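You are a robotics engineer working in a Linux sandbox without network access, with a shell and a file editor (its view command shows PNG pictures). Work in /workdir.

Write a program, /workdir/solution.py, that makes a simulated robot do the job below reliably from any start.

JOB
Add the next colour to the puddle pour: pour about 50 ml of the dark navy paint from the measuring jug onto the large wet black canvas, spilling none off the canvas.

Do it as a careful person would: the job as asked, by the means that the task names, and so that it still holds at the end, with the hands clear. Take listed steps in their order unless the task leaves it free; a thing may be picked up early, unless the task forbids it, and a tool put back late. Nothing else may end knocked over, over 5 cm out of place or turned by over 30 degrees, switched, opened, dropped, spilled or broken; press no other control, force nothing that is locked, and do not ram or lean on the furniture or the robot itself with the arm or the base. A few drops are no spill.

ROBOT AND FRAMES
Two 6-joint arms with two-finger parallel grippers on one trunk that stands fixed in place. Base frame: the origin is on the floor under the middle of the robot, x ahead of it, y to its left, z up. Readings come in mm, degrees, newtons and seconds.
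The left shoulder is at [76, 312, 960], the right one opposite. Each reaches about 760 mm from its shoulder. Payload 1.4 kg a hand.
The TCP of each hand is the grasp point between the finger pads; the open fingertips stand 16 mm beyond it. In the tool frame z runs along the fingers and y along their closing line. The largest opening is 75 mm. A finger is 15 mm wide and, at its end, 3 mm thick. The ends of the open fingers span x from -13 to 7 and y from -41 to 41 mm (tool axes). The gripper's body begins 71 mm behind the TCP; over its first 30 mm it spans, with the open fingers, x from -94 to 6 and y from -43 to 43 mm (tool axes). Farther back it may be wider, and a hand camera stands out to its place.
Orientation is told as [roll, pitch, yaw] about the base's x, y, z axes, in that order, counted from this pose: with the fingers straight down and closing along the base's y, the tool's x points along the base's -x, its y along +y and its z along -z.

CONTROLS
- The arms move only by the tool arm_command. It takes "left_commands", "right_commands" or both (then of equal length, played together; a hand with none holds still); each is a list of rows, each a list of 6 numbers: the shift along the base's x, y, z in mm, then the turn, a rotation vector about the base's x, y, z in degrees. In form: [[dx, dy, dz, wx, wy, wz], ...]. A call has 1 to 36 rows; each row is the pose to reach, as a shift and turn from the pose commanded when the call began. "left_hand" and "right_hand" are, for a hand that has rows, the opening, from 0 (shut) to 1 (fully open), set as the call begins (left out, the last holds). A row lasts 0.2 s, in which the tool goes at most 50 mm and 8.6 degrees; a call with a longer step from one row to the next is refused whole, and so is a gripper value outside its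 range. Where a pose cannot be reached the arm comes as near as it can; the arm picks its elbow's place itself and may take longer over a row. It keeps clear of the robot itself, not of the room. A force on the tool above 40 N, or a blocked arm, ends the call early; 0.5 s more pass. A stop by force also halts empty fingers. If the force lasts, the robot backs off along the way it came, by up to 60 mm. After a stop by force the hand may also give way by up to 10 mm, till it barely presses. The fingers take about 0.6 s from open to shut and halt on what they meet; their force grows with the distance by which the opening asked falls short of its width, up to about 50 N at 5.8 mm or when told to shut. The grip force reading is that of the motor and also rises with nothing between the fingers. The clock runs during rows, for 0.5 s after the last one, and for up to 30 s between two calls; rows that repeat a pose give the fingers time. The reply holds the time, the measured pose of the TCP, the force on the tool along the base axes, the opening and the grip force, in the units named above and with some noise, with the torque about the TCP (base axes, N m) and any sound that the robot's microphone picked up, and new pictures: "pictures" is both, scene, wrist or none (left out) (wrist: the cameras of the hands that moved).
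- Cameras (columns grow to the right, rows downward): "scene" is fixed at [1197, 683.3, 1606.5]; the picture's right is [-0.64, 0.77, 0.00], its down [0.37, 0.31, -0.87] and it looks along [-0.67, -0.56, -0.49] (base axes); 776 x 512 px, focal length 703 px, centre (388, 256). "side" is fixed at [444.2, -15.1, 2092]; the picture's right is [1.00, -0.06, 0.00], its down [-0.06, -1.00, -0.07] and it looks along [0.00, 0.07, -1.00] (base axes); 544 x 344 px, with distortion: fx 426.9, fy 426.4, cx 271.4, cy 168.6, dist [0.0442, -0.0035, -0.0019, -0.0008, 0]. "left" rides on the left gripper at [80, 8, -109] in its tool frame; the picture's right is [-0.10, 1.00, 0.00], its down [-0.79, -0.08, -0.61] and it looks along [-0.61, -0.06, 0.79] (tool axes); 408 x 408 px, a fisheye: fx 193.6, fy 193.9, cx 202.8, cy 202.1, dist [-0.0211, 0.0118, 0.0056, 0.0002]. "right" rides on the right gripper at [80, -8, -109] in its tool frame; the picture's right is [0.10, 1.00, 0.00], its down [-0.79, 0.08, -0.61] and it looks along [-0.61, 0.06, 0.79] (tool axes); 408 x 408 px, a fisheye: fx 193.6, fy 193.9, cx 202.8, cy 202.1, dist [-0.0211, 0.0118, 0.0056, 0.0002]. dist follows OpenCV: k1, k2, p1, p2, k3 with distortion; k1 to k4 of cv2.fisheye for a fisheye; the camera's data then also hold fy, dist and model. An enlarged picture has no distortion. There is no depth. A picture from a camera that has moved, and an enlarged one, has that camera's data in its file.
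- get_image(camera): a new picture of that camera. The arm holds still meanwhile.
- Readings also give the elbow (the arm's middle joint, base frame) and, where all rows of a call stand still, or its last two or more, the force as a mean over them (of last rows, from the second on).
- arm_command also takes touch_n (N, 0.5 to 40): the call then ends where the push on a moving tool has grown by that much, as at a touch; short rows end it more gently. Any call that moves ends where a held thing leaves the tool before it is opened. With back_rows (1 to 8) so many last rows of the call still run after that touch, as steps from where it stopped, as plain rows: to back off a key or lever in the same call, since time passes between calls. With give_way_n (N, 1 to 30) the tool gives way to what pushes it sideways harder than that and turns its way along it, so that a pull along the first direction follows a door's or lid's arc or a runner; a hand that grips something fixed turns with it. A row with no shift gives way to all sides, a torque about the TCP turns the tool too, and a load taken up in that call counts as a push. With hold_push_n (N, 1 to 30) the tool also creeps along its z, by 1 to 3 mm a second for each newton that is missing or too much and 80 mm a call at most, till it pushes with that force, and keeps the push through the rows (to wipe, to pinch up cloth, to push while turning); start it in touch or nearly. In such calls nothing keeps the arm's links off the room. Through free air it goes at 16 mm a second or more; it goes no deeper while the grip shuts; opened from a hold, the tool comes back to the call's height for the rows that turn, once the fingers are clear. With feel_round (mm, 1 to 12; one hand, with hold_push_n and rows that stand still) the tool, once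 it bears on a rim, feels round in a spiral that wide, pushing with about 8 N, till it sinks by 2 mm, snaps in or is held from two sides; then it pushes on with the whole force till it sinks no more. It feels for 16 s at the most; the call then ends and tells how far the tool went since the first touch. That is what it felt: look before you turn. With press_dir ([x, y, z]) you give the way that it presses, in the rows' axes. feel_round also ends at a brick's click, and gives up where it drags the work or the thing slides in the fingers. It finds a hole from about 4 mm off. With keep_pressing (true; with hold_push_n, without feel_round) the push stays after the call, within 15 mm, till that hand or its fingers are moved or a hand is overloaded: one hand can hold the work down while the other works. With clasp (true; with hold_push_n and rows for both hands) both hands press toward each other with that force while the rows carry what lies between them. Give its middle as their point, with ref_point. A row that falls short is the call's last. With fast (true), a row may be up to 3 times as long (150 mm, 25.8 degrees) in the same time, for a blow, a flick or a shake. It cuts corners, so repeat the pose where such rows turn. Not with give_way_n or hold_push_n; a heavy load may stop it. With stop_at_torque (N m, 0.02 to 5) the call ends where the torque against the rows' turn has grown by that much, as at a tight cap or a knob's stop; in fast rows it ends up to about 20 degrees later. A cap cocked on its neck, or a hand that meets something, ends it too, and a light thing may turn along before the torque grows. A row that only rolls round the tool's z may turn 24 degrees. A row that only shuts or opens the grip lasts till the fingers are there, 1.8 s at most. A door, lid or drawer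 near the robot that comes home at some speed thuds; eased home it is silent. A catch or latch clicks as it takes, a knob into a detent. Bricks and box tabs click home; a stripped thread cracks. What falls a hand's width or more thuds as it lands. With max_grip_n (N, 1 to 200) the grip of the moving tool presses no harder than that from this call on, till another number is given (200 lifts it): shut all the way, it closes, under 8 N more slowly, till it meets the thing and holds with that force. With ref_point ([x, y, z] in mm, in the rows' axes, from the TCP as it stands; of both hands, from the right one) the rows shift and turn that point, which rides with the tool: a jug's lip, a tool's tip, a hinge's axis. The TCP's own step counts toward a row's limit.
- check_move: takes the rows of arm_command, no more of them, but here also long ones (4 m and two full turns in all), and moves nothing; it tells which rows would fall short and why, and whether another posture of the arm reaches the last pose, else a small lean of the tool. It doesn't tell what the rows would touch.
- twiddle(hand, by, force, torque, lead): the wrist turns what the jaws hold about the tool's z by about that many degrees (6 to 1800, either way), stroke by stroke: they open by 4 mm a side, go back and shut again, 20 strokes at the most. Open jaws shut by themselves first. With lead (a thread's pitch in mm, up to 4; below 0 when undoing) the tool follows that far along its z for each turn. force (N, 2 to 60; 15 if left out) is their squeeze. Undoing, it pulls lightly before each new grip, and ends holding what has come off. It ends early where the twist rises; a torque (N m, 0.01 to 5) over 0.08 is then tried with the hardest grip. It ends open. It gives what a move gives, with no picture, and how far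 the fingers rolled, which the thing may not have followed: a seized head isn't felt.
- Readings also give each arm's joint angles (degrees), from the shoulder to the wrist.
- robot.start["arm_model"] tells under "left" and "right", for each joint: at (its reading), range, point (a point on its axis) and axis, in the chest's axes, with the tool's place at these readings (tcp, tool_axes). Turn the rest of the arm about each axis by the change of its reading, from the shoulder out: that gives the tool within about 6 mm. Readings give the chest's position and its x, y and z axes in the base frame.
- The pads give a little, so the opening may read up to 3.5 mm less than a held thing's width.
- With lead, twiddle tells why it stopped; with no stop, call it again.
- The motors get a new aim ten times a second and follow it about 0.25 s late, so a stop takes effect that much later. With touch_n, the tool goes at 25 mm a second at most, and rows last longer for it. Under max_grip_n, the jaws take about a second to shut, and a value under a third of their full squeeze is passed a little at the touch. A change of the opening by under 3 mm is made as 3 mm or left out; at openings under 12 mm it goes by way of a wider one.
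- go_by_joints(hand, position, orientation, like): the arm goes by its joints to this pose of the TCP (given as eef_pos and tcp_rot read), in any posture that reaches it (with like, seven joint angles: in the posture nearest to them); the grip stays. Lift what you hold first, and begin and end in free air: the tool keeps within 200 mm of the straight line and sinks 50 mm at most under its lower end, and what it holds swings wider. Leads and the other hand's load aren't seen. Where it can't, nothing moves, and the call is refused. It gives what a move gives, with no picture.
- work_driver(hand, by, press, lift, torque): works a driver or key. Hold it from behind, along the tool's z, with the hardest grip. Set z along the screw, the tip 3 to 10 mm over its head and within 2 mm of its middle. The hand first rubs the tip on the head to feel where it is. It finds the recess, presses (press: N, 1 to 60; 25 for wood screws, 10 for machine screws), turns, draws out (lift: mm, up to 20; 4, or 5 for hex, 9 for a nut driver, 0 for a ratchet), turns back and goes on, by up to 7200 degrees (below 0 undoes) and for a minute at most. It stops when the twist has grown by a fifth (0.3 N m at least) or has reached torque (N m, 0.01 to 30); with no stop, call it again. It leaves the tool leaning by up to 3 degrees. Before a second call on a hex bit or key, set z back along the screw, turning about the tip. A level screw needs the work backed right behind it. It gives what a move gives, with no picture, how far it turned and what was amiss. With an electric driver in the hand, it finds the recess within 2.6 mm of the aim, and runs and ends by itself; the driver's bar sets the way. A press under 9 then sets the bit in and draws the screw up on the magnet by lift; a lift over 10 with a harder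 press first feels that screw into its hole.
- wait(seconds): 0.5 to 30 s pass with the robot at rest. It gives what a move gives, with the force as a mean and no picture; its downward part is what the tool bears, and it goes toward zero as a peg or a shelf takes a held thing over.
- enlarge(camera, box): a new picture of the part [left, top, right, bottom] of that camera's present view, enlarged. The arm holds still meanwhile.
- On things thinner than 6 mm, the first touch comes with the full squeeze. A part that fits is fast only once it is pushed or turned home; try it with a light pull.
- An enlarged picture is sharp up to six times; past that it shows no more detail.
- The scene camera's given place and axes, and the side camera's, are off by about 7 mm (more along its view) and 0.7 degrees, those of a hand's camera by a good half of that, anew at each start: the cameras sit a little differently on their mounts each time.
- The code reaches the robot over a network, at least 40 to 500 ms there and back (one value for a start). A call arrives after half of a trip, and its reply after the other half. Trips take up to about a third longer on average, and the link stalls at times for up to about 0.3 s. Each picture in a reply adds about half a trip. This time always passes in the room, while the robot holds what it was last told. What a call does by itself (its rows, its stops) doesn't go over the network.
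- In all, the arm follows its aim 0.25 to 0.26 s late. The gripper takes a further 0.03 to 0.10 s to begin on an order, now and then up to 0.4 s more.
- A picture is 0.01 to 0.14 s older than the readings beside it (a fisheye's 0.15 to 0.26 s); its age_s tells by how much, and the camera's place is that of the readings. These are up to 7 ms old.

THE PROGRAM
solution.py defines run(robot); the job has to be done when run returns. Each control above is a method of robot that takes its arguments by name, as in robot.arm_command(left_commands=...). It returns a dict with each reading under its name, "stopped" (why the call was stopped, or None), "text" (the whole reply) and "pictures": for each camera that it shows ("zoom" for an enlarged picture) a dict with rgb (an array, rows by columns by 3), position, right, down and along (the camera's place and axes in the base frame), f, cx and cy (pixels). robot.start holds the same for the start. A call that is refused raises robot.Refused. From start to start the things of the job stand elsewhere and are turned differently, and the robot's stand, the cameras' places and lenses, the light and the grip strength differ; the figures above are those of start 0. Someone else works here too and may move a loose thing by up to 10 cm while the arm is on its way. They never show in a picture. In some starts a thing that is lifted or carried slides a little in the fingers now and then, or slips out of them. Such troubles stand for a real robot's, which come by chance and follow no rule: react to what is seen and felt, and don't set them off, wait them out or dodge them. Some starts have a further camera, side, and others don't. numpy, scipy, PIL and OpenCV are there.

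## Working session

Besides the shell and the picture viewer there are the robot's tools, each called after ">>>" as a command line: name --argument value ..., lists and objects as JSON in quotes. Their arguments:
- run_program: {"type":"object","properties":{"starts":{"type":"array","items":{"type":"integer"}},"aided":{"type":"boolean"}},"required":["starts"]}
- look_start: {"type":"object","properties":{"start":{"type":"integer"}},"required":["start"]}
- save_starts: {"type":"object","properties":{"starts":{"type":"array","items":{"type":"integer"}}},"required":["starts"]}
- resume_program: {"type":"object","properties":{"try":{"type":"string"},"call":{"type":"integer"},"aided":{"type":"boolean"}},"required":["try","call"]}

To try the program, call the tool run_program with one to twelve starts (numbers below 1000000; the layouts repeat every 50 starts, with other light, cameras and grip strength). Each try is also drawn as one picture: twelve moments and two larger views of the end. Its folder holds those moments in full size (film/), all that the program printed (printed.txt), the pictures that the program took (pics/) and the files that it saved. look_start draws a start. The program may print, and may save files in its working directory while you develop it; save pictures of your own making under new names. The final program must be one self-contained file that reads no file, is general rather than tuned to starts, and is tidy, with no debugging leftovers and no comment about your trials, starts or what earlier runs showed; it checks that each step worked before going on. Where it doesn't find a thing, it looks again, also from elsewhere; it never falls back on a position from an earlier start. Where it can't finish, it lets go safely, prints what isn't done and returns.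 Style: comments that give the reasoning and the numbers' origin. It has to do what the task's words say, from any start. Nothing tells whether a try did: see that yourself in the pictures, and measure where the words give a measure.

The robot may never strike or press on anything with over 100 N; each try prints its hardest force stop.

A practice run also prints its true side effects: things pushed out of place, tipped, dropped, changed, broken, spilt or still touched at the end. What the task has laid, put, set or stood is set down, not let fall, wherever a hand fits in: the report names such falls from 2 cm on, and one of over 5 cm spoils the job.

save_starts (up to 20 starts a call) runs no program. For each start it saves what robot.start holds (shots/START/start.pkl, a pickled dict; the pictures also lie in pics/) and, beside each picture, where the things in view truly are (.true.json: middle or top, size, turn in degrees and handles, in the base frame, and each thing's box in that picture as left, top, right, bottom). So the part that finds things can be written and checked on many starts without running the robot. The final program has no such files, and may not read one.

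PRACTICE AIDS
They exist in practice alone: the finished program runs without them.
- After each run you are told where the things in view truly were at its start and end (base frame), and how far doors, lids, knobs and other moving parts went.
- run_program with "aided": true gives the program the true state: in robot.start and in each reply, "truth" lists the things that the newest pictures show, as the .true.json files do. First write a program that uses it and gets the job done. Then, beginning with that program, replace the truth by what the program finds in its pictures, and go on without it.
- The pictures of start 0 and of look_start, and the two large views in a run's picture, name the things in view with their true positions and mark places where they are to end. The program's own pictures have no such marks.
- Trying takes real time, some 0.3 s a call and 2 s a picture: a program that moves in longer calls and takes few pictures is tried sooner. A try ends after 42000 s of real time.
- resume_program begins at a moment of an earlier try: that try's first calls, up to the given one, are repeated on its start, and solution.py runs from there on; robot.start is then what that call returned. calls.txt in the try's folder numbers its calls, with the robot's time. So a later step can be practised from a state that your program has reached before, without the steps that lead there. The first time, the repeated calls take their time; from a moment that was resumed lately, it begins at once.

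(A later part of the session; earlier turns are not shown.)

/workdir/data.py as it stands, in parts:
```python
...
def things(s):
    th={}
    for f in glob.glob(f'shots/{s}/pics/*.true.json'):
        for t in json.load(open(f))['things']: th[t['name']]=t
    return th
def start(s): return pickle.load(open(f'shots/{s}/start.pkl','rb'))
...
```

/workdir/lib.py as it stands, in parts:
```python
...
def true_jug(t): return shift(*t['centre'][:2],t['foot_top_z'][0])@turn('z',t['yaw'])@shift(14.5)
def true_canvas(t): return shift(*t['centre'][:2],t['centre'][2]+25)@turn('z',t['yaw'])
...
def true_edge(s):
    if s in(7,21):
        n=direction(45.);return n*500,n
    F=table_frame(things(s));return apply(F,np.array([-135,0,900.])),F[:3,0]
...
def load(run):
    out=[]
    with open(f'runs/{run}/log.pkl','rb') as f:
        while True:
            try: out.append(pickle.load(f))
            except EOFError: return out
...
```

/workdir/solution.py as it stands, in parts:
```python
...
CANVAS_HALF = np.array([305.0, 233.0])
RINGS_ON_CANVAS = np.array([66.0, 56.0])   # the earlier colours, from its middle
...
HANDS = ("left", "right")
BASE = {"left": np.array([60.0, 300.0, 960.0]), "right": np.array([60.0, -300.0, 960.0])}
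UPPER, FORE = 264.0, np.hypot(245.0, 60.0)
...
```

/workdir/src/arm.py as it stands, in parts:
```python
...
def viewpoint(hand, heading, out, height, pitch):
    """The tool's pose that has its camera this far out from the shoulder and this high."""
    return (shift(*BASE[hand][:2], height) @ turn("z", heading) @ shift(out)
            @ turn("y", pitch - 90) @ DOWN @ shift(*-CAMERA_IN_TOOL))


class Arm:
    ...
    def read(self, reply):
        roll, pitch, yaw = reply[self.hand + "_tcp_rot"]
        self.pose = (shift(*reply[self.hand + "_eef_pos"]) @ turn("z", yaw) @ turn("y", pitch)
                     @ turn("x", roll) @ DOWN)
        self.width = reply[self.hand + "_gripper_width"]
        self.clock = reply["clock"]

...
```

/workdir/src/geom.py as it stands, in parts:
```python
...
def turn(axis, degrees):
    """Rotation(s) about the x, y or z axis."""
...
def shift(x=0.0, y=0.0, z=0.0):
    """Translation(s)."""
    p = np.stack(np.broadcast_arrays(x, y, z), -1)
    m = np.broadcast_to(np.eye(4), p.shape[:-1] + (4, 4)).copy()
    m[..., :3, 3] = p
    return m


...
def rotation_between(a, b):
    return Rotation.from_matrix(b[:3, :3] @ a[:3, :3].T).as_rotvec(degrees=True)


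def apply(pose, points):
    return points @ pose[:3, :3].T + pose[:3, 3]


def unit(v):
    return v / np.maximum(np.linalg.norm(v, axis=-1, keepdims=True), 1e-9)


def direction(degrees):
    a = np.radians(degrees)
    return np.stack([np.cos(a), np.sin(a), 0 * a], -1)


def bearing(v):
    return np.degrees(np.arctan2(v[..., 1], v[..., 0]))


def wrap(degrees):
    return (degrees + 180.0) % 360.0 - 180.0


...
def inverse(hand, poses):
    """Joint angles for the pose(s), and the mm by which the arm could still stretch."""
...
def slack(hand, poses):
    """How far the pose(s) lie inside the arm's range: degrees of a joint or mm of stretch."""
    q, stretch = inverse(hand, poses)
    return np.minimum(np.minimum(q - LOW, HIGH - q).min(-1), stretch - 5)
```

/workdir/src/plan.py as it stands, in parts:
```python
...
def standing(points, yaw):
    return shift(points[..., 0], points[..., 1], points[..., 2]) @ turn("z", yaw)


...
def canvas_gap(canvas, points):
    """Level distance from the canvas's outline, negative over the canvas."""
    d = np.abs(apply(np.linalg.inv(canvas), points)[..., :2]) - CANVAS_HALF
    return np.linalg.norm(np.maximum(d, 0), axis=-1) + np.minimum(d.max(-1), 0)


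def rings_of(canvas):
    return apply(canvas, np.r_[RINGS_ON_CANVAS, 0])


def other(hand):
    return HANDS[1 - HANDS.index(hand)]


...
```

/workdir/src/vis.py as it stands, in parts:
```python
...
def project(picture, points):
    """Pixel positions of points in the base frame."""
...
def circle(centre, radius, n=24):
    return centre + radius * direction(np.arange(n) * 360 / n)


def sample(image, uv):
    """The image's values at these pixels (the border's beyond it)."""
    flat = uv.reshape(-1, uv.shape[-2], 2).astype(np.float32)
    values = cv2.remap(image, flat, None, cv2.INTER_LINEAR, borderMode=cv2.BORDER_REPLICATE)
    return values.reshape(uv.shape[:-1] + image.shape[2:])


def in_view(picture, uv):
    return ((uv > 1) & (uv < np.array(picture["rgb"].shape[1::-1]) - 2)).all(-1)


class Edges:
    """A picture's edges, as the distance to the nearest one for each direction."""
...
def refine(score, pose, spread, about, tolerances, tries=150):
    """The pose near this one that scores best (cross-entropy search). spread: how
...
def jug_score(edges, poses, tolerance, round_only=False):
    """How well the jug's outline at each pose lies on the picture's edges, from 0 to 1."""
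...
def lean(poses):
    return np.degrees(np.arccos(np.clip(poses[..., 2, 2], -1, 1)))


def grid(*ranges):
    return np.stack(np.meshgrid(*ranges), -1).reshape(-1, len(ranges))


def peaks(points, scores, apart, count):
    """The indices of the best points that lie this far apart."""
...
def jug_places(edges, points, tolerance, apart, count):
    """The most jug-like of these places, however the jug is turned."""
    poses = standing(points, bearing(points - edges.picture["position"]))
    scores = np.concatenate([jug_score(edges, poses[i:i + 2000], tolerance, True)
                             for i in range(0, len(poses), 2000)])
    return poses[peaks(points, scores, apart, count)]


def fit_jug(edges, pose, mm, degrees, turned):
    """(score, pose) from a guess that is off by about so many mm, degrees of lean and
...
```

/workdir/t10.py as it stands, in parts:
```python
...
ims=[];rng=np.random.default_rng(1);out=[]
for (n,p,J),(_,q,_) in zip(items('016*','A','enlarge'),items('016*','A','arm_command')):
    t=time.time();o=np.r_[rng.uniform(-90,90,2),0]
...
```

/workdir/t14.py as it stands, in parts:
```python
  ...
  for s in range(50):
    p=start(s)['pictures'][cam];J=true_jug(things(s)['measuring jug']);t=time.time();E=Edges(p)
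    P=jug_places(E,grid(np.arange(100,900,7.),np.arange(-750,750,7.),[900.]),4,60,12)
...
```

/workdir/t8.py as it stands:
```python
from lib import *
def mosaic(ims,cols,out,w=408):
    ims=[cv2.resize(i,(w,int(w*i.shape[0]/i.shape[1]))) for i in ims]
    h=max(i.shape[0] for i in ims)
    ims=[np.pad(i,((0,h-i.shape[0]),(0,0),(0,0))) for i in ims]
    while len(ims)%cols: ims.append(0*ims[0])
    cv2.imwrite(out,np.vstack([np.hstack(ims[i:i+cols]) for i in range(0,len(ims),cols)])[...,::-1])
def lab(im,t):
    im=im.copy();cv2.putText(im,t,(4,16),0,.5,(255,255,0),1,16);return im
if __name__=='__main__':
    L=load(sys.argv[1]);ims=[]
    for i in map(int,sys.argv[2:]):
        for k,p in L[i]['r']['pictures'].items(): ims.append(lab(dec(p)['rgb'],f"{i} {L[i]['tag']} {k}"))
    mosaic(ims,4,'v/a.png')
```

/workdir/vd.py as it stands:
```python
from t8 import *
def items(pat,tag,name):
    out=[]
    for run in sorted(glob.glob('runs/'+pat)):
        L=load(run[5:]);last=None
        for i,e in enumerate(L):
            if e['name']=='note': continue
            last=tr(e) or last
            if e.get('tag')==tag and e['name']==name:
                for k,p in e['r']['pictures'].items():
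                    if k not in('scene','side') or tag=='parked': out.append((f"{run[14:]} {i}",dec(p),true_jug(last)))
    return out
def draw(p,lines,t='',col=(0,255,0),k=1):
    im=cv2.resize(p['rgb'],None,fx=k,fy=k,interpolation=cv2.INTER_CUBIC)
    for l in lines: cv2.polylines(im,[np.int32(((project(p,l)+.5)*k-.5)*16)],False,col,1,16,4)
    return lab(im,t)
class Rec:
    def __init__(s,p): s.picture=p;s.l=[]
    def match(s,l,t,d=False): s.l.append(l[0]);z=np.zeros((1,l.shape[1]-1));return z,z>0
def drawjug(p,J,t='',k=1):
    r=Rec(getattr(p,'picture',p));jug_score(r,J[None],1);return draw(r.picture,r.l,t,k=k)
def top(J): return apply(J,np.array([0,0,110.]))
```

```bash
cd /workdir; cat > t15.py <<'E'
from vd import *
for run in sorted(glob.glob('runs/01[67]*')):
    L=load(run[5:]);last={}
    for i,e in enumerate(L):
        for t in e['r'].get('truth',[]):
            o=last.get(t['name']);last[t['name']]=t
            if o and 'centre' in t and np.linalg.norm(np.subtract(t['centre'],o['centre']))>8 and (t['name']!='measuring jug' or e['tag'] in('','A','B','C','down','parked')) : print(run,i,e['tag'],t['name'],o['centre'],t['centre'])
ims=[];out=[];rng=np.random.default_rng(0)
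for n,p,J in items('016*',sys.argv[1],'arm_command'):
    E=Edges(p);st=np.arange(-45,46,5.)
    P=shift(*grid(st,st,np.arange(-25,26,5.)).T)@shift(*rng.normal(0,12,2))@J@turn('z',rng.normal(0,3));sc=jug_score(E,P,4)
    fits=[fit_jug(E,P[i],5,2.5,4) for i in peaks(P[:,:3,3],sc,14,4)];s,F=max(fits,key=lambda f:f[0])
    o=[f[0] for f in fits if np.linalg.norm(top(f[1])-top(F))>8]
    out.append('%s %.2f/%.2f %s %s'%(n,s,max(o+[0]),(top(F)-top(J)).round().astype(int),rotation_between(J,F).round().astype(int)))
    ims.append((s,drawjug(E,F,n+' %.2f'%s)[:260]))
for i in range(0,len(out),3): print(' | '.join(out[i:i+3]))
mosaic([i[1] for i in sorted(ims,key=lambda x:x[0])[:12]],4,'v/a.png')
E
python t15.py C
```

```text
0 12 0.71/0.00 [2 1 8] [ 1  0 -8] | 0 29 0.60/0.00 [ 7 -4  0] [ 2 -1  0] | 13 15 0.63/0.45 [13  1  1] [0 0 0]
15 12 0.59/0.00 [ 8 -1 -9] [-3  1  0] | 15 27 0.61/0.45 [ 6 -3 -7] [-4  2  0] | 15 42 0.65/0.00 [ 3 -6 -5] [-4  2  1]
15 60 0.63/0.00 [-3 -1 14] [-2 -1 -2] | 18 12 0.64/0.00 [11 -1  0] [-2  0  1] | 18 26 0.58/0.50 [ 5 -6 -3] [-1  1  1]
24 12 0.66/0.00 [2 2 5] [-1  0  0] | 24 29 0.53/0.00 [ 3 -2  9] [-3  0 -1] | 27 12 0.64/0.59 [-5 -1 13] [-1 -2  1]
3 12 0.49/0.31 [16 27 32] [-7 -4  8] | 3 30 0.59/0.00 [ 12   5 -13] [1 3 2] | 32 12 0.64/0.49 [ 7 -8 -3] [ 0  2 -1]
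32 26 0.64/0.00 [ 1 -8 -1] [0 3 2] | 42 12 0.71/0.65 [ 4  2 -5] [  4   0 -58] | 42 29 0.57/0.49 [-2 -2  1] [ 0  2 -7]
45 12 0.60/0.00 [ -4   0 -10] [ 0  5 -3] | 45 29 0.60/0.00 [10  2 -1] [ 2 -1 -2] | 7 12 0.69/0.66 [-3 -1 -4] [ 3  4 -4]
7 26 0.63/0.45 [-9 -6 -2] [ 2  4 -5] | 8 12 0.63/0.58 [-7 -2  8] [-1 -4  0] | 8 26 0.66/0.44 [-3 -3 13] [ 0 -3  0]
8 43 0.56/0.00 [2 0 2] [ 1  0 -2]
```

View /workdir/v/a.png

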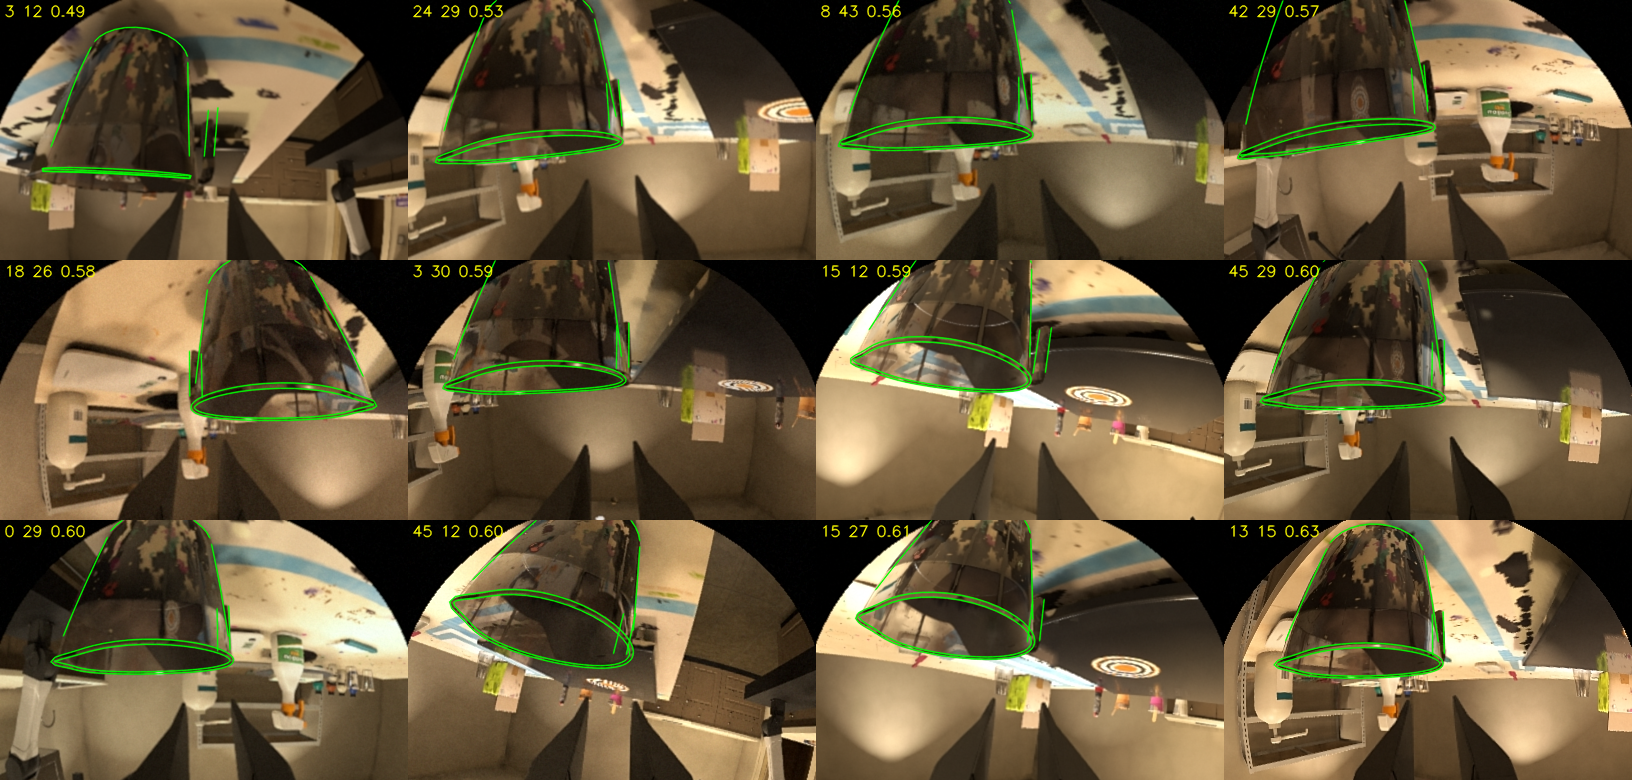

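```bash
cd /workdir
sed -i '2,7d' t15.py; python t15.py B | cut -c1-200; python t15.py lift | tr '|' '\n' | awk '{printf "%s:%s ", $1, $3}'
```

```text
0 10 0.66/0.46 [3 3 7] [1 0 0] | 0 27 0.64/0.00 [14  1 -1] [ 2 -1  1] | 13 13 0.67/0.00 [18  0  1] [0 0 0]
15 10 0.59/0.00 [  9  -6 -11] [-3  1 -2] | 15 25 0.61/0.00 [ 4 -6 -9] [-4  2 -2] | 15 40 0.62/0.53 [ 1 -9 -5] [-4  2  0]
15 58 0.67/0.00 [ 0 -3 12] [-2  0  1] | 18 10 0.66/0.41 [14 -2 -1] [-2  0  0] | 18 24 0.60/0.00 [ 4 -9 -2] [-1  2  2]
24 10 0.69/0.00 [3 0 4] [-1  0  1] | 24 27 0.59/0.00 [-2 -4  9] [-3  1 -2] | 27 10 0.54/0.00 [ 0  0 12] [ 0 -3 -1]
3 10 0.52/0.43 [ 3  3 28] [ 1 -4  2] | 3 28 0.61/0.00 [ 6  9 -9] [ 1  3 -2] | 32 10 0.62/0.51 [ 5 -9 -3] [-1  2  4]
32 24 0.58/0.00 [ -1 -10  -2] [ 0  2 -2] | 42 10 0.67/0.00 [ 5  6 -1] [ 3 -1 -1] | 42 27 0.57/0.41 [-2  2  0] [0 2 0]
45 10 0.55/0.00 [ -8  -4 -18] [ 0  5 -5] | 45 27 0.64/0.59 [10  4  1] [ 2  0 -3] | 7 10 0.55/0.42 [ -7  -2 -12] [ 3  4 -8]
7 24 0.65/0.00 [-12  -2  -2] [ 3  4 -3] | 8 10 0.63/0.00 [-3 -4  9] [-1 -3 -1] | 8 24 0.60/0.00 [ 1 -3 13] [ 0 -3 -2]
8 41 0.62/0.00 [ 3 -1  3] [ 0 -1 -3]
0:0.65/0.47 0:0.51/0.42 13:0.46/0.41 15:0.57/0.00 15:0.55/0.50 15:0.58/0.46 15:0.59/0.49 15:0.47/0.47 15:0.41/0.40 18:0.55/0.44 18:0.46/0.39 24:0.50/0.45 24:0.42/0.37 27:0.39/0.36 3:0.44/0.40 3:0.44/0.00 32:0.52/0.00 32:0.47/0.37 42:0.73/0.56 42:0.41/0.33 45:0.47/0.45 45:0.37/0.32 7:0.71/0.49 7:0.48/0.00 8:0.70/0.55 8:0.56/0.47 8:0.45/0.36 
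```

View /workdir/v/a.png

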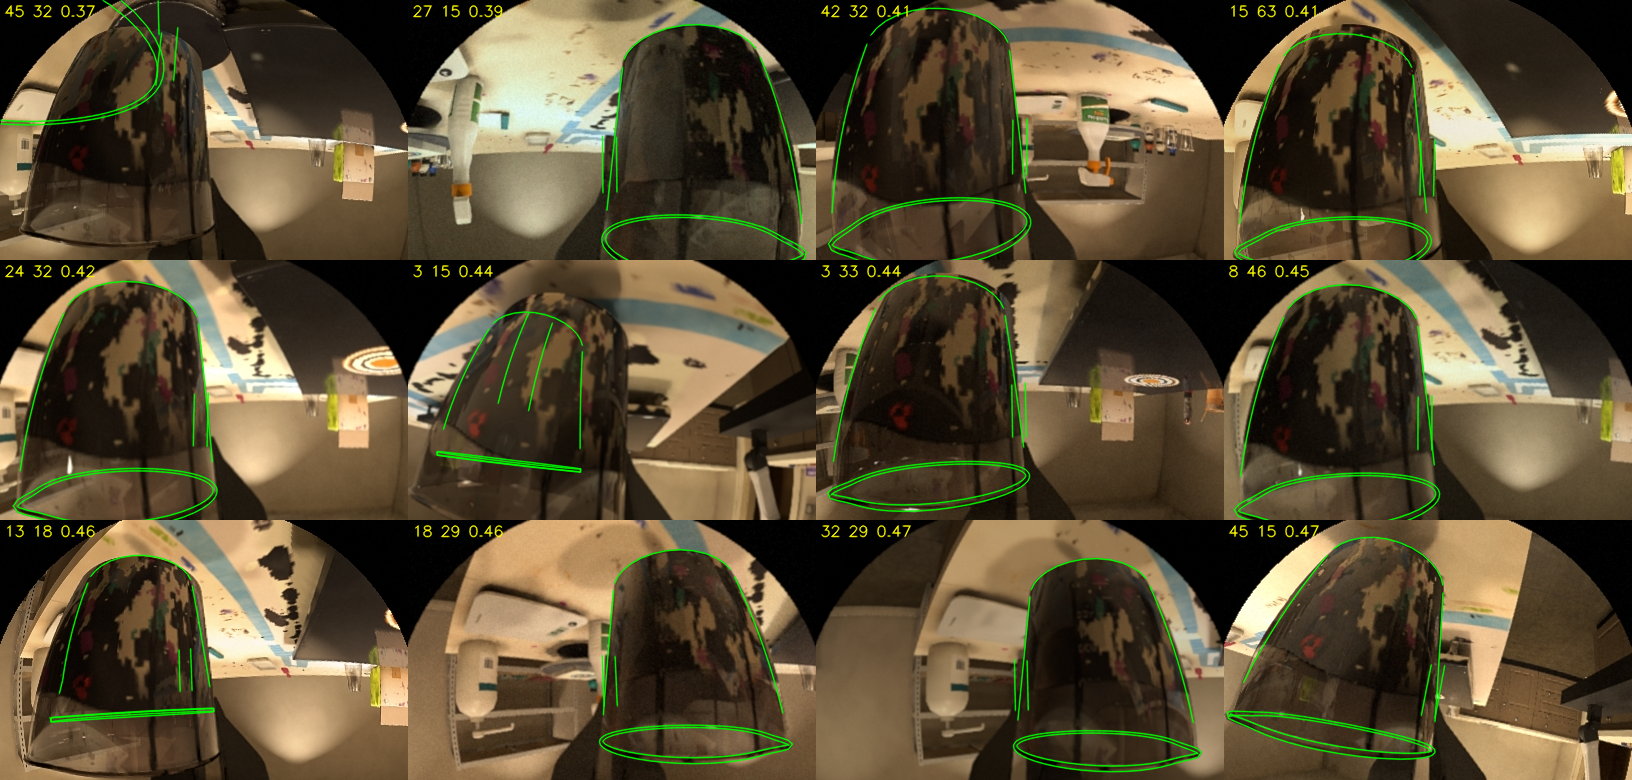

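```bash
cd /workdir
cat > t9.py <<'E'
from vd import *
I=items('016*','tilt','enlarge')
mosaic([lab(p['rgb'][::-1,::-1],n) for n,p,J in I[::2]],4,'v/a.png',360)
E
python t9.py
```

```text
(no output)
```

View /workdir/v/a.png

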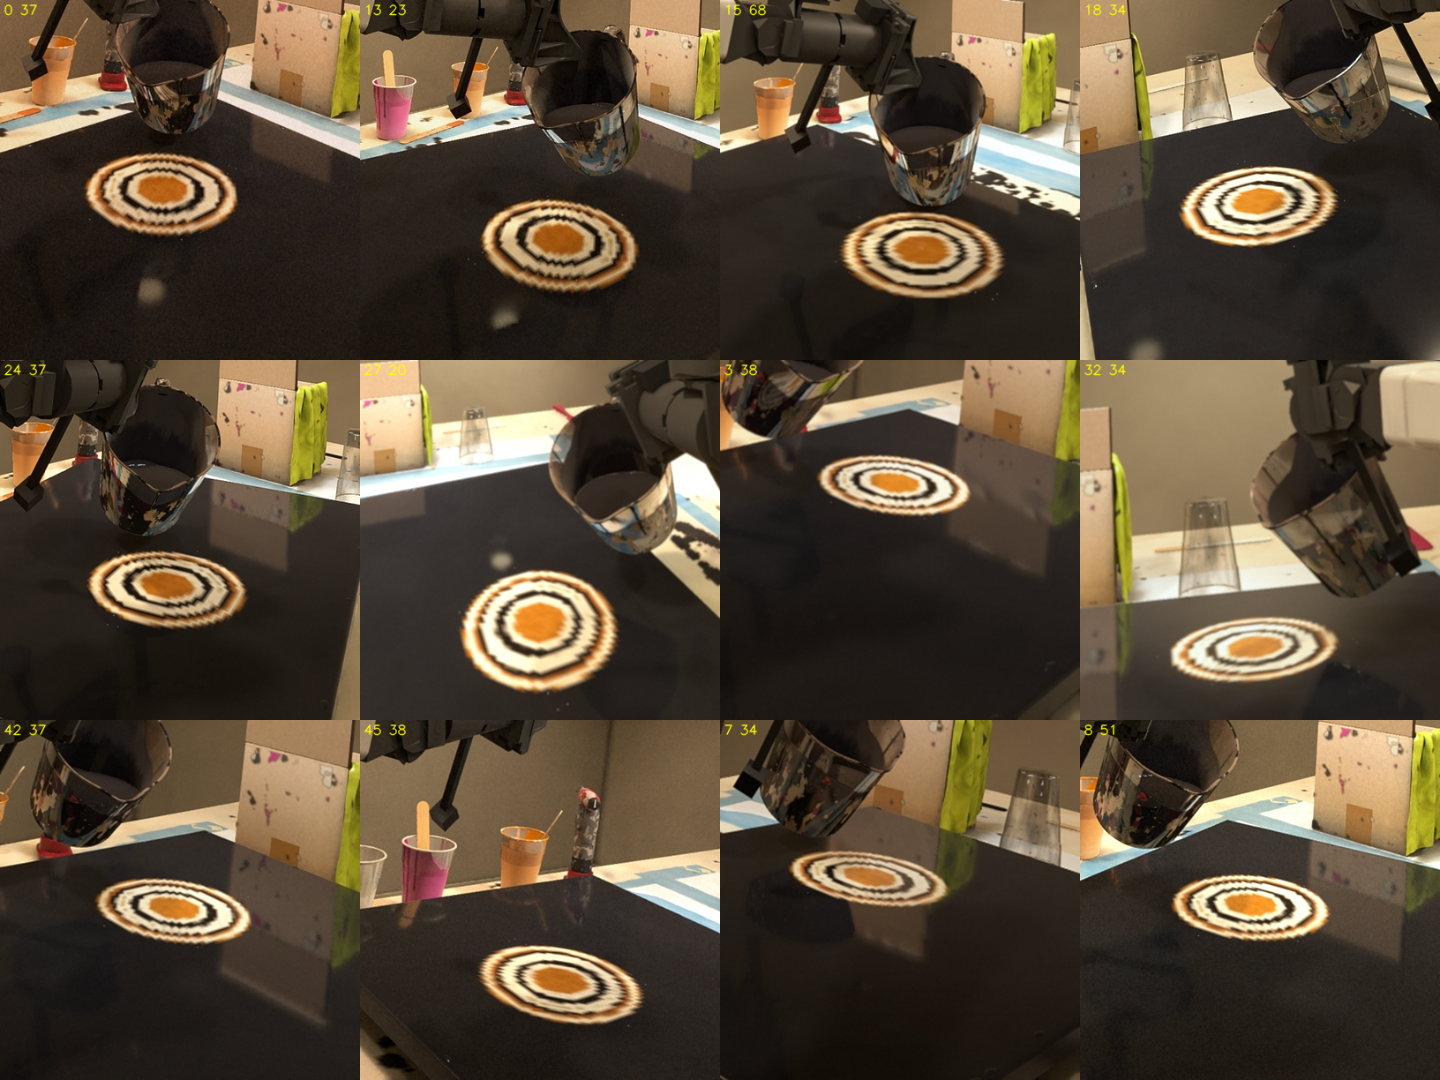

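```bash
cd /workdir; cat >> src/vis.py <<'E'
# --------------------------------------------------------- seeing the canvas
def ring_score(picture, red, poses):
    """How well the picture shows the earlier colours' rings at each pose, from -1 to 1."""
    radii = np.arange(22.0, 96.0, 3.0)
    # Their brightness from the middle out: gold and white, black, white, copper, white, canvas.
    pattern = np.interp(radii, [34, 39, 43, 48, 57, 63, 65, 70, 76, 82], [1, .1, .1, 1, 1, .45, .45, .9, .8, 0])
    points = (radii[:, None, None] * direction(np.arange(16) * 22.5 + 7 * radii[:, None])).reshape(-1, 3)
    seen = sample(red, project(picture, points @ poses[:, :3, :3].transpose(0, 2, 1) + poses[:, None, :3, 3]))
    return unit(seen - seen.mean(1, keepdims=True)) @ unit(np.repeat(pattern - pattern.mean(), 16))


def find_rings(picture, points):
    """(score, pose) of the rings, which lie at about one of these places."""
    red = cv2.GaussianBlur(picture["rgb"][..., 0].astype(np.float32), (0, 0), 0.7)
    poses = standing(points, 0.0)
    scores = np.concatenate([ring_score(picture, red, poses[i:i + 1000]) for i in range(0, len(poses), 1000)])
    return max((refine(lambda p, _: ring_score(picture, red, p), poses[i], [8, 8, 8, 2, 2, 0], 0 * UP, range(40))
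                for i in peaks(points, scores, 12, 3)), key=lambda f: f[0])


def top_view(picture, pose, half):
    """The plane of this pose seen from above, a pixel to the mm."""
    steps = np.arange(-half, half + 1.0)
    points = apply(pose, grid(steps, steps, [0.0])).reshape(len(steps), -1, 3)
    return sample(picture["rgb"].astype(np.float32), project(picture, points))


E
ls runs/013*/pics | tr '\n' ' ' | cut -c1-600; ls runs/012*/pics | wc -l; cat > t16.py <<'E'
from vd import *
out=[]
for n,p,J in items('016*','tilt','enlarge')[1::2]:
    R=rings_of(true_canvas(things(int(n.split()[0]))['large wet canvas']));st=np.arange(-150,151,6.);t=time.time()
    s,F=find_rings(p,R+grid(st,st,[0]))
    out.append('%s %.2f %s r%d %s'%(n,s,(F[:3,3]-R).round(),np.linalg.norm(F[:3,3]-p['position'])-np.linalg.norm(R-p['position']),rotation_between(np.eye(4),F).round()))
print(time.time()-t,' | '.join(out))
E=[]
for s in range(50):
    p=start(s)['pictures']['scene'];R=rings_of(true_canvas(things(s)['large wet canvas']));t=time.time()
    sc,F=find_rings(p,grid(np.arange(300,1050,6.),np.arange(-750,750,6.),[945.]))
    E.append([s,sc*100,*(F[:3,3]-R),np.linalg.norm(F[:3,3]-p['position'])-np.linalg.norm(R-p['position']),lean(F)])
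E=np.array(E);print(time.time()-t,np.median(E,0),E[E[:,1]>70].std(0));print(E[np.argsort(E[:,1])[:5]]);print(E[[0,25,27,33,41,43]])
E
python t16.py
```

```text
000_left.json 000_left.png 000_right.json 000_right.png 000_scene.json 000_scene.png 000_side.json 000_side.png 016_zoom.json 016_zoom.png 018_zoom.json 018_zoom.png 021_zoom.json 021_zoom.png 023_zoom.json 023_zoom.png 025_zoom.json 025_zoom.png 028_zoom.json 028_zoom.png 030_zoom.json 030_zoom.png 032_zoom.json 032_zoom.png 035_zoom.json 035_zoom.png 037_zoom.json 037_zoom.png 039_zoom.json 039_zoom.png 042_zoom.json 042_zoom.png 044_zoom.json 044_zoom.png 047_zoom.json 047_zoom.png 049_zoom.json 049_zoom.png 051_zoom.json 051_zoom.png 054_zoom.json 054_zoom.png 057_zoom.json 057_zoom.png 06
92
0.2390599250793457 0 38 0.94 [-1. 26. 35.] r0 [ 2. -5.  0.] | 13 24 0.92 [  5. -27. -29.] r3 [-3.  1.  0.] | 15 69 0.94 [  2. -33. -27.] r-3 [-4.  1.  0.] | 18 35 0.94 [-0. -3.  8.] r-2 [ 0. -0.  0.] | 24 38 0.94 [-7.  6. -9.] r2 [-1. -0. -0.] | 27 21 0.94 [-27.  11. -46.] r4 [ 3.  1. -0.] | 3 39 0.55 [-123.  140.   20.] r5 [-4.  4.  0.] | 32 35 0.93 [ -2.  15. -38.] r0 [2. 0. 0.] | 42 38 0.94 [11. 22. 33.] r10 [ 3. -1. -0.] | 45 39 0.92 [  7. -18. -27.] r4 [ 0.  4. -0.] | 7 35 0.37 [ 96. 321. -66.] r339 [ 3. 13.  0.] | 8 52 0.94 [ 1. 18. 37.] r-1 [ 1. -3. -0.]
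0.6776556968688965 [24.5 95.  -2.  -0.5  0.7 -0.7  1.2] [14.6  2.8 10.   8.4 11.  10.6  0.9]
[[    7.     49.7   411.9 -1345.6   -90.1   973.      5.9]
 [   21.     50.8   529.3  -910.2    70.7   528.6    44.4]
 [   16.     56.    -83.5  -150.6  -222.    222.4    19.7]
 [   10.     85.     15.5    -2.8    -2.     11.      1.3]
 [   22.     85.1     2.6   -16.2    12.4    -5.4     2.1]]
[[  0.   95.  -11.9   0.1   2.1   5.1   2.6]
 [ 25.   92.3 -23.3   8.6   9.1 -22.8   2.7]
 [ 27.   95.6  25.6  -7.4  -7.4 -16.2   4.4]
 [ 33.   95.4  -5.9  -5.5 -13.7  13.2   3.6]
 [ 41.   94.9   1.4 -17.  -15.3  19.4   2.8]
 [ 43.   95.5  -8.9  -4.4  22.7 -10.2   2.8]]
```

```bash
cd /workdir; cat > t17.py <<'E'
from vd import *
fs=sorted(glob.glob('runs/013*/pics/*_zoom.png'));R=rings_of(true_canvas(things(2)['large wet canvas']))
P=[pic(f) for f in fs];ims=[]
def across(p,c,r,step=6.):
    st=np.arange(-r,r+1,step);v=unit(c-p['position']);a=unit(np.cross(v,UP));return c+grid(st,st)@np.array([a,np.cross(v,a)])
s,F=find_rings(P[0],across(P[0],R,90));print(s,len(P))
for f,p in zip(fs,P):
    if np.linalg.norm(np.subtract(p['position'],P[0]['position']))<5: ims.append(lab(np.uint8(255*(top_view(p,F,150)/255)**.55),f[-12:-9]))
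print(len(ims));mosaic(ims[:18],6,'v/a.png',300)
E
python t17.py
```

```text
0.5103526620274437 20
18
```

View /workdir/v/a.png

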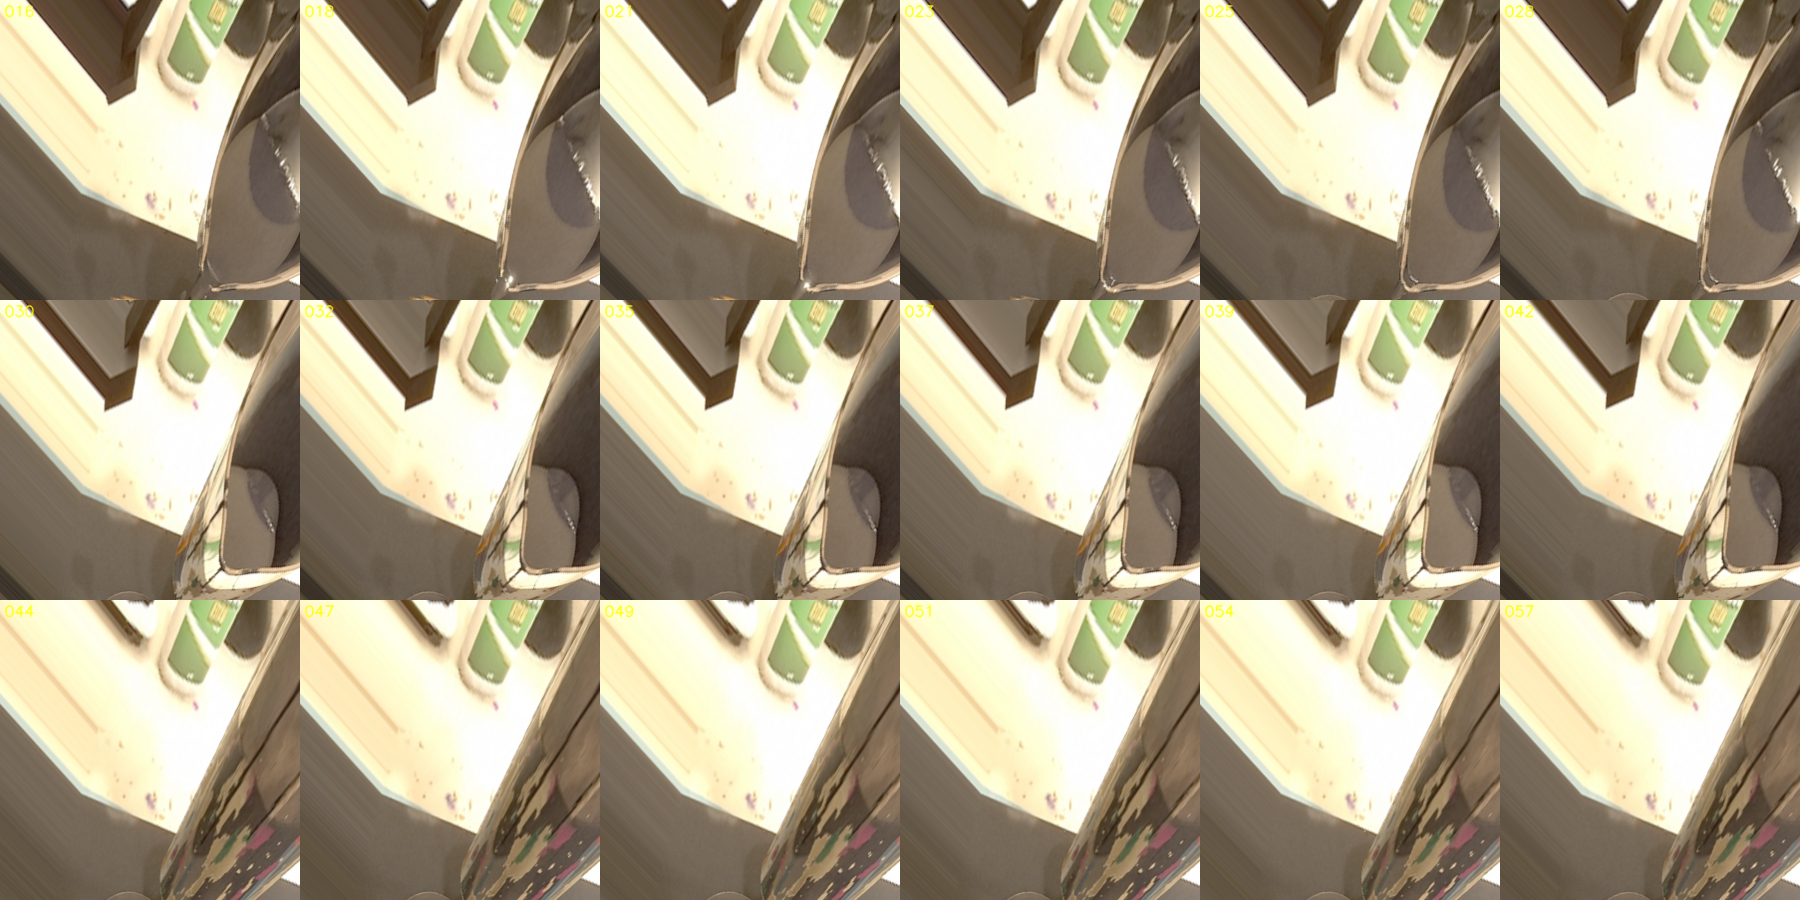

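```bash
cd /workdir; cat >> src/vis.py <<'E'
def brightness(picture, points):
    """The log of the grey value at the points, and whether they are in view."""
    uv = project(picture, points)
    return sample(np.log(picture["rgb"].mean(2, dtype=np.float32) + 25), uv), in_view(picture, uv)


def find_canvas(picture, rings):
    """(score, pose) of the canvas round its rings: black within its outline, the light table outside."""
    s = np.linspace(-0.95, 0.95, 20)
    sides = np.r_[grid(s, [-1, 1], [0]), grid([-1, 1], s, [0])]
    outline, outward = sides * np.r_[CANVAS_HALF, 0], np.trunc(sides)

    def score(poses, band):
        def placed(points):
            return points @ poses[:, :3, :3].transpose(0, 2, 1) + poses[:, None, :3, 3]

        # Towards the camera the frame's 20 mm side shows as well.
        facing = ((placed(outline + outward) - placed(outline)) * (picture["position"] - placed(outline))).sum(-1) > 0
        inside, seen = brightness(picture, placed(outline - band * outward))
        outside = brightness(picture, placed(outline + band * outward) - 20 * facing[..., None] * UP)[0]
        return (np.tanh(2 * (outside - inside)) * seen).mean(1) - (inside * seen).sum(1) / seen.sum(1).clip(1)

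    poses = standing(rings, np.arange(0.0, 360.0, 1.5)) @ shift(*-RINGS_ON_CANVAS)
    scores = score(poses, 14) + score(poses, 28)
    first, second = peaks(poses[:, :3, 0], scores, 0.7, 2)
    return scores[first] - scores[second], poses[first]


def find_edge(picture, jug, canvas):
    """(score, (point, direction into the table)) of the table's edge between the robot
    and the jug: the light top on one side, the dark floor on the other."""
    lines = grid(np.arange(-60.0, 61.0), np.arange(30.0, 400.0, 4.0))
    into = direction(lines[:, 0])
    feet = jug - into * lines[:, 1:]
    points = feet[:, None] + np.arange(-300, 301, 20)[:, None] * np.cross(UP, into)[:, None]
    top, floor, farther = (brightness(picture, points + d * into[:, None])[0] for d in (8, -8, -60))
    open_to_view = in_view(picture, project(picture, points)) & (canvas_gap(canvas, points) > 20)
    scores = (np.tanh(top - np.maximum(floor, farther)) * open_to_view).mean(1)
    best = np.argmax(scores)
    return scores[best], (feet[best], into[best])


E
cat > t16.py <<'E'
from vd import *
E=[];ims=[]
for s in range(50):
    p=start(s)['pictures']['scene'];C=true_canvas(things(s)['large wet canvas']);R=rings_of(C);t=time.time();J=true_jug(things(s)['measuring jug'])[:3,3]
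    g=grid(np.arange(100,1100,6.),np.arange(-900,1000,6.),[945.]);g=g[in_view(p,project(p,g))]
    sc,F=find_rings(p,g)
    if sc<.7: print(s,'no rings');continue
    j=jug_places(Edges(p),J+grid(np.arange(-70,70,7.),np.arange(-70,70,7.),[0.]),4,60,1)[0][:3,3]
    ld,K=find_canvas(p,F[:3,3]);se,(ep,en)=find_edge(p,j,K);tp,tn=true_edge(s)
    E.append([s,sc*100,ld*100,wrap(bearing(K[:3,0])-bearing(C[:3,0])),se*100,(j-ep)@en-(J-tp)@tn,wrap(bearing(en)-bearing(tn))])
    if abs(E[-1][3])>4 or abs(E[-1][5])>15 or abs(E[-1][6])>5 or ld<.15 or se<.15:
        print(np.array(E[-1]));ims.append(draw(p,[apply(K,np.array([[1,1,0],[1,-1,0],[-1,-1,0],[-1,1,0],[1,1,0]])*np.r_[CANVAS_HALF,0]),ep+np.array([[-300],[300]])*np.cross(UP,en)],str(s)))
E=np.array(E);print(time.time()-t,np.median(E,0),E.std(0),E.min(0))
mosaic(ims[:9],3,'v/a.png',560)
E
python t16.py
```

```text
[  3.   94.7 211.6   0.5  41.4 -17.3  10. ]
[  4.   95.1 122.4   1.5  30.8 -19.5   6. ]
[  7.   95.  180.9   2.   50.2 -12.6 -96. ]
[  9.   94.9 132.7   3.5  27.3   5.1   6. ]
[ 10.   85.  129.4   1.5  33.3 194.7 -42. ]
16 no rings
[ 21.   95.7 194.1   0.   54.6  66.    1. ]
[ 25.   92.3 157.5   0.5  30.4   8.3  18. ]
[ 26.   95.8 185.9   1.5  28.2 -24.5  14. ]
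[ 35.   95.7 192.2  -0.5  37.6 -20.4   6. ]
[41.  94.9 64.9 -6.  39.3 -7.4  2. ]
[ 42.   95.2 211.   -0.   29.7 -33.4  38. ]
[ 44.   89.4 195.4  -0.5  27.3 -18.5  14. ]
[ 49.   95.7 161.8   0.   23.5 147.7 -59. ]
1.2092475891113281 [ 25.   95.  143.4   0.   42.3   1.8   0. ] [14.5  2.8 48.7  1.6 13.3 36.8 18.5] [  0.   85.   21.2  -6.   19.  -33.4 -96. ]
```

View /workdir/v/a.png

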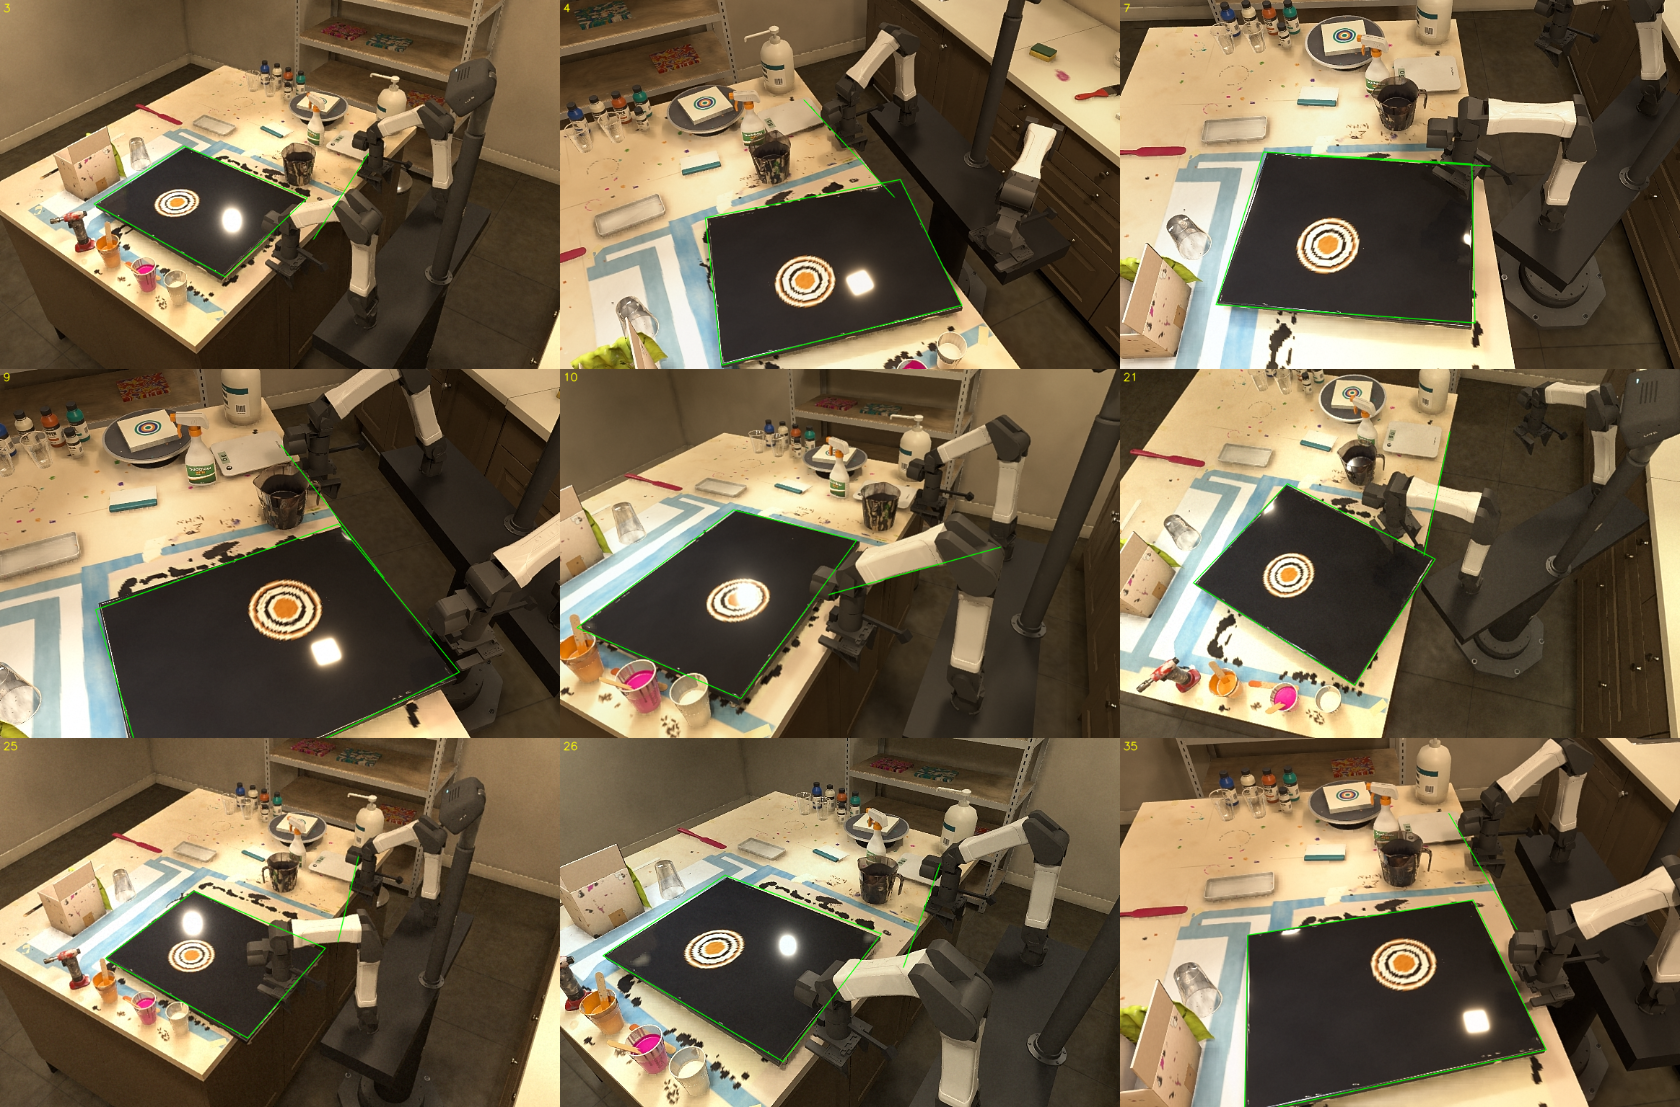

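```bash
cd /workdir; cat > t18.py <<'E'
from vd import *
exec(open('src/arm.py').read())
cams=np.array([start(s)['pictures']['scene']['position'] for s in range(50)]);print(cams.min(0),cams.max(0),np.percentile(cams[:,0],[5,10,25]))
def skeleton(hand,pose):
    q=inverse(hand,pose)[0];sh=shift(*BASE[hand])@turn('z',q[0])@shift(20)@turn('y',q[1]);el=sh@shift(z=UPPER);wr=el@turn('y',q[2]-90)@shift(245,0,60)
    j=[sh[:3,3],el[:3,3],wr[:3,3]]+list(apply(pose,np.array([[-44,0,-166.],[0,0,-30],[60,0,-109]])))
    return np.concatenate([np.linspace(a,b,8) for a,b in zip(j,j[1:])])
def hidden(cam,pts,sk,r=65):
    v=unit(pts-cam);d=sk-cam;return (np.linalg.norm(np.cross(v[:,None],d),axis=-1)<r).any(1)
for par in [(10,110,1230,35),(0,20,1150,45),(0,-20,1150,30),(30,20,1120,45),(60,60,1120,45),(80,80,1120,45),(-20,20,1120,45)]:
    P={h:viewpoint(h,par[0]*(1 if h=='left' else -1),*par[1:]) for h in HANDS};sk=np.vstack([skeleton(h,P[h]) for h in HANDS]);o=[]
    for s in range(50):
        J=true_jug(things(s)['measuring jug'])[:3,3];R=rings_of(true_canvas(things(s)['large wet canvas']));ep,en=true_edge(s);f=J-en*((J-ep)@en)
        o.append([hidden(cams[s],x,sk).mean() for x in(np.r_[circle(J,50),circle(J+124*UP,70)],circle(f+80*en+100*UP,70),circle(R,80),f+np.linspace(-300,150,20)[:,None]*np.cross(UP,en))])
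    print(par,P['left'][:3,3],inverse('left',P['left'])[0],slack('left',P['left']).round(),(np.array(o)>.2).sum(0))
print(np.array([[*start(s)['left_eef_pos'],*start(s)['right_eef_pos']] for s in range(50)]).min(0),np.array([[*start(s)['left_eef_pos'],*start(s)['right_eef_pos']] for s in range(50)]).max(0))
E
python t18.py
```

```text
[-320.7 -835.9 1606.5] [1768.7 1322.3 2273. ] [-182.8  -10.5   96.1]
(10, 110, 1230, 35) [ 301.4  342.6 1233. ] [ 10.  -21.8  72.4  74.3   0.    0. ] 14.0 [ 6  9  1 15]
(0, 20, 1150, 45) [ 213.6  300.  1129.5] [  0.  -43.7 102.   76.6   0.    0. ] 11.0 [0 0 0 4]
(0, -20, 1150, 30) [ 174.4  300.  1164.8] [-180.   -35.4  103.3  172.1    0.  -180. ] -84.0 [0 0 0 2]
(30, 20, 1120, 45) [ 193.1  376.8 1099.5] [ 30.  -48.1 111.2  71.9   0.    0. ] 16.0 [0 0 0 2]
(60, 60, 1120, 45) [ 156.8  467.7 1099.5] [ 60.  -41.2 110.7  65.4   0.    0. ] 23.0 [0 0 0 1]
(80, 80, 1120, 45) [  97.1  510.4 1099.5] [ 80.  -37.5 109.9  62.5   0.    0. ] 25.0 [0 0 0 0]
(-20, 20, 1120, 45) [ 204.4  247.5 1099.5] [-20.  -48.1 111.2  71.9   0.    0. ] 16.0 [0 0 0 2]
[ 235.2  241.8  884.2  236.4 -559.6  883.2] [ 499.   464.2 1034.9  496.3 -243.9 1035.6]
```

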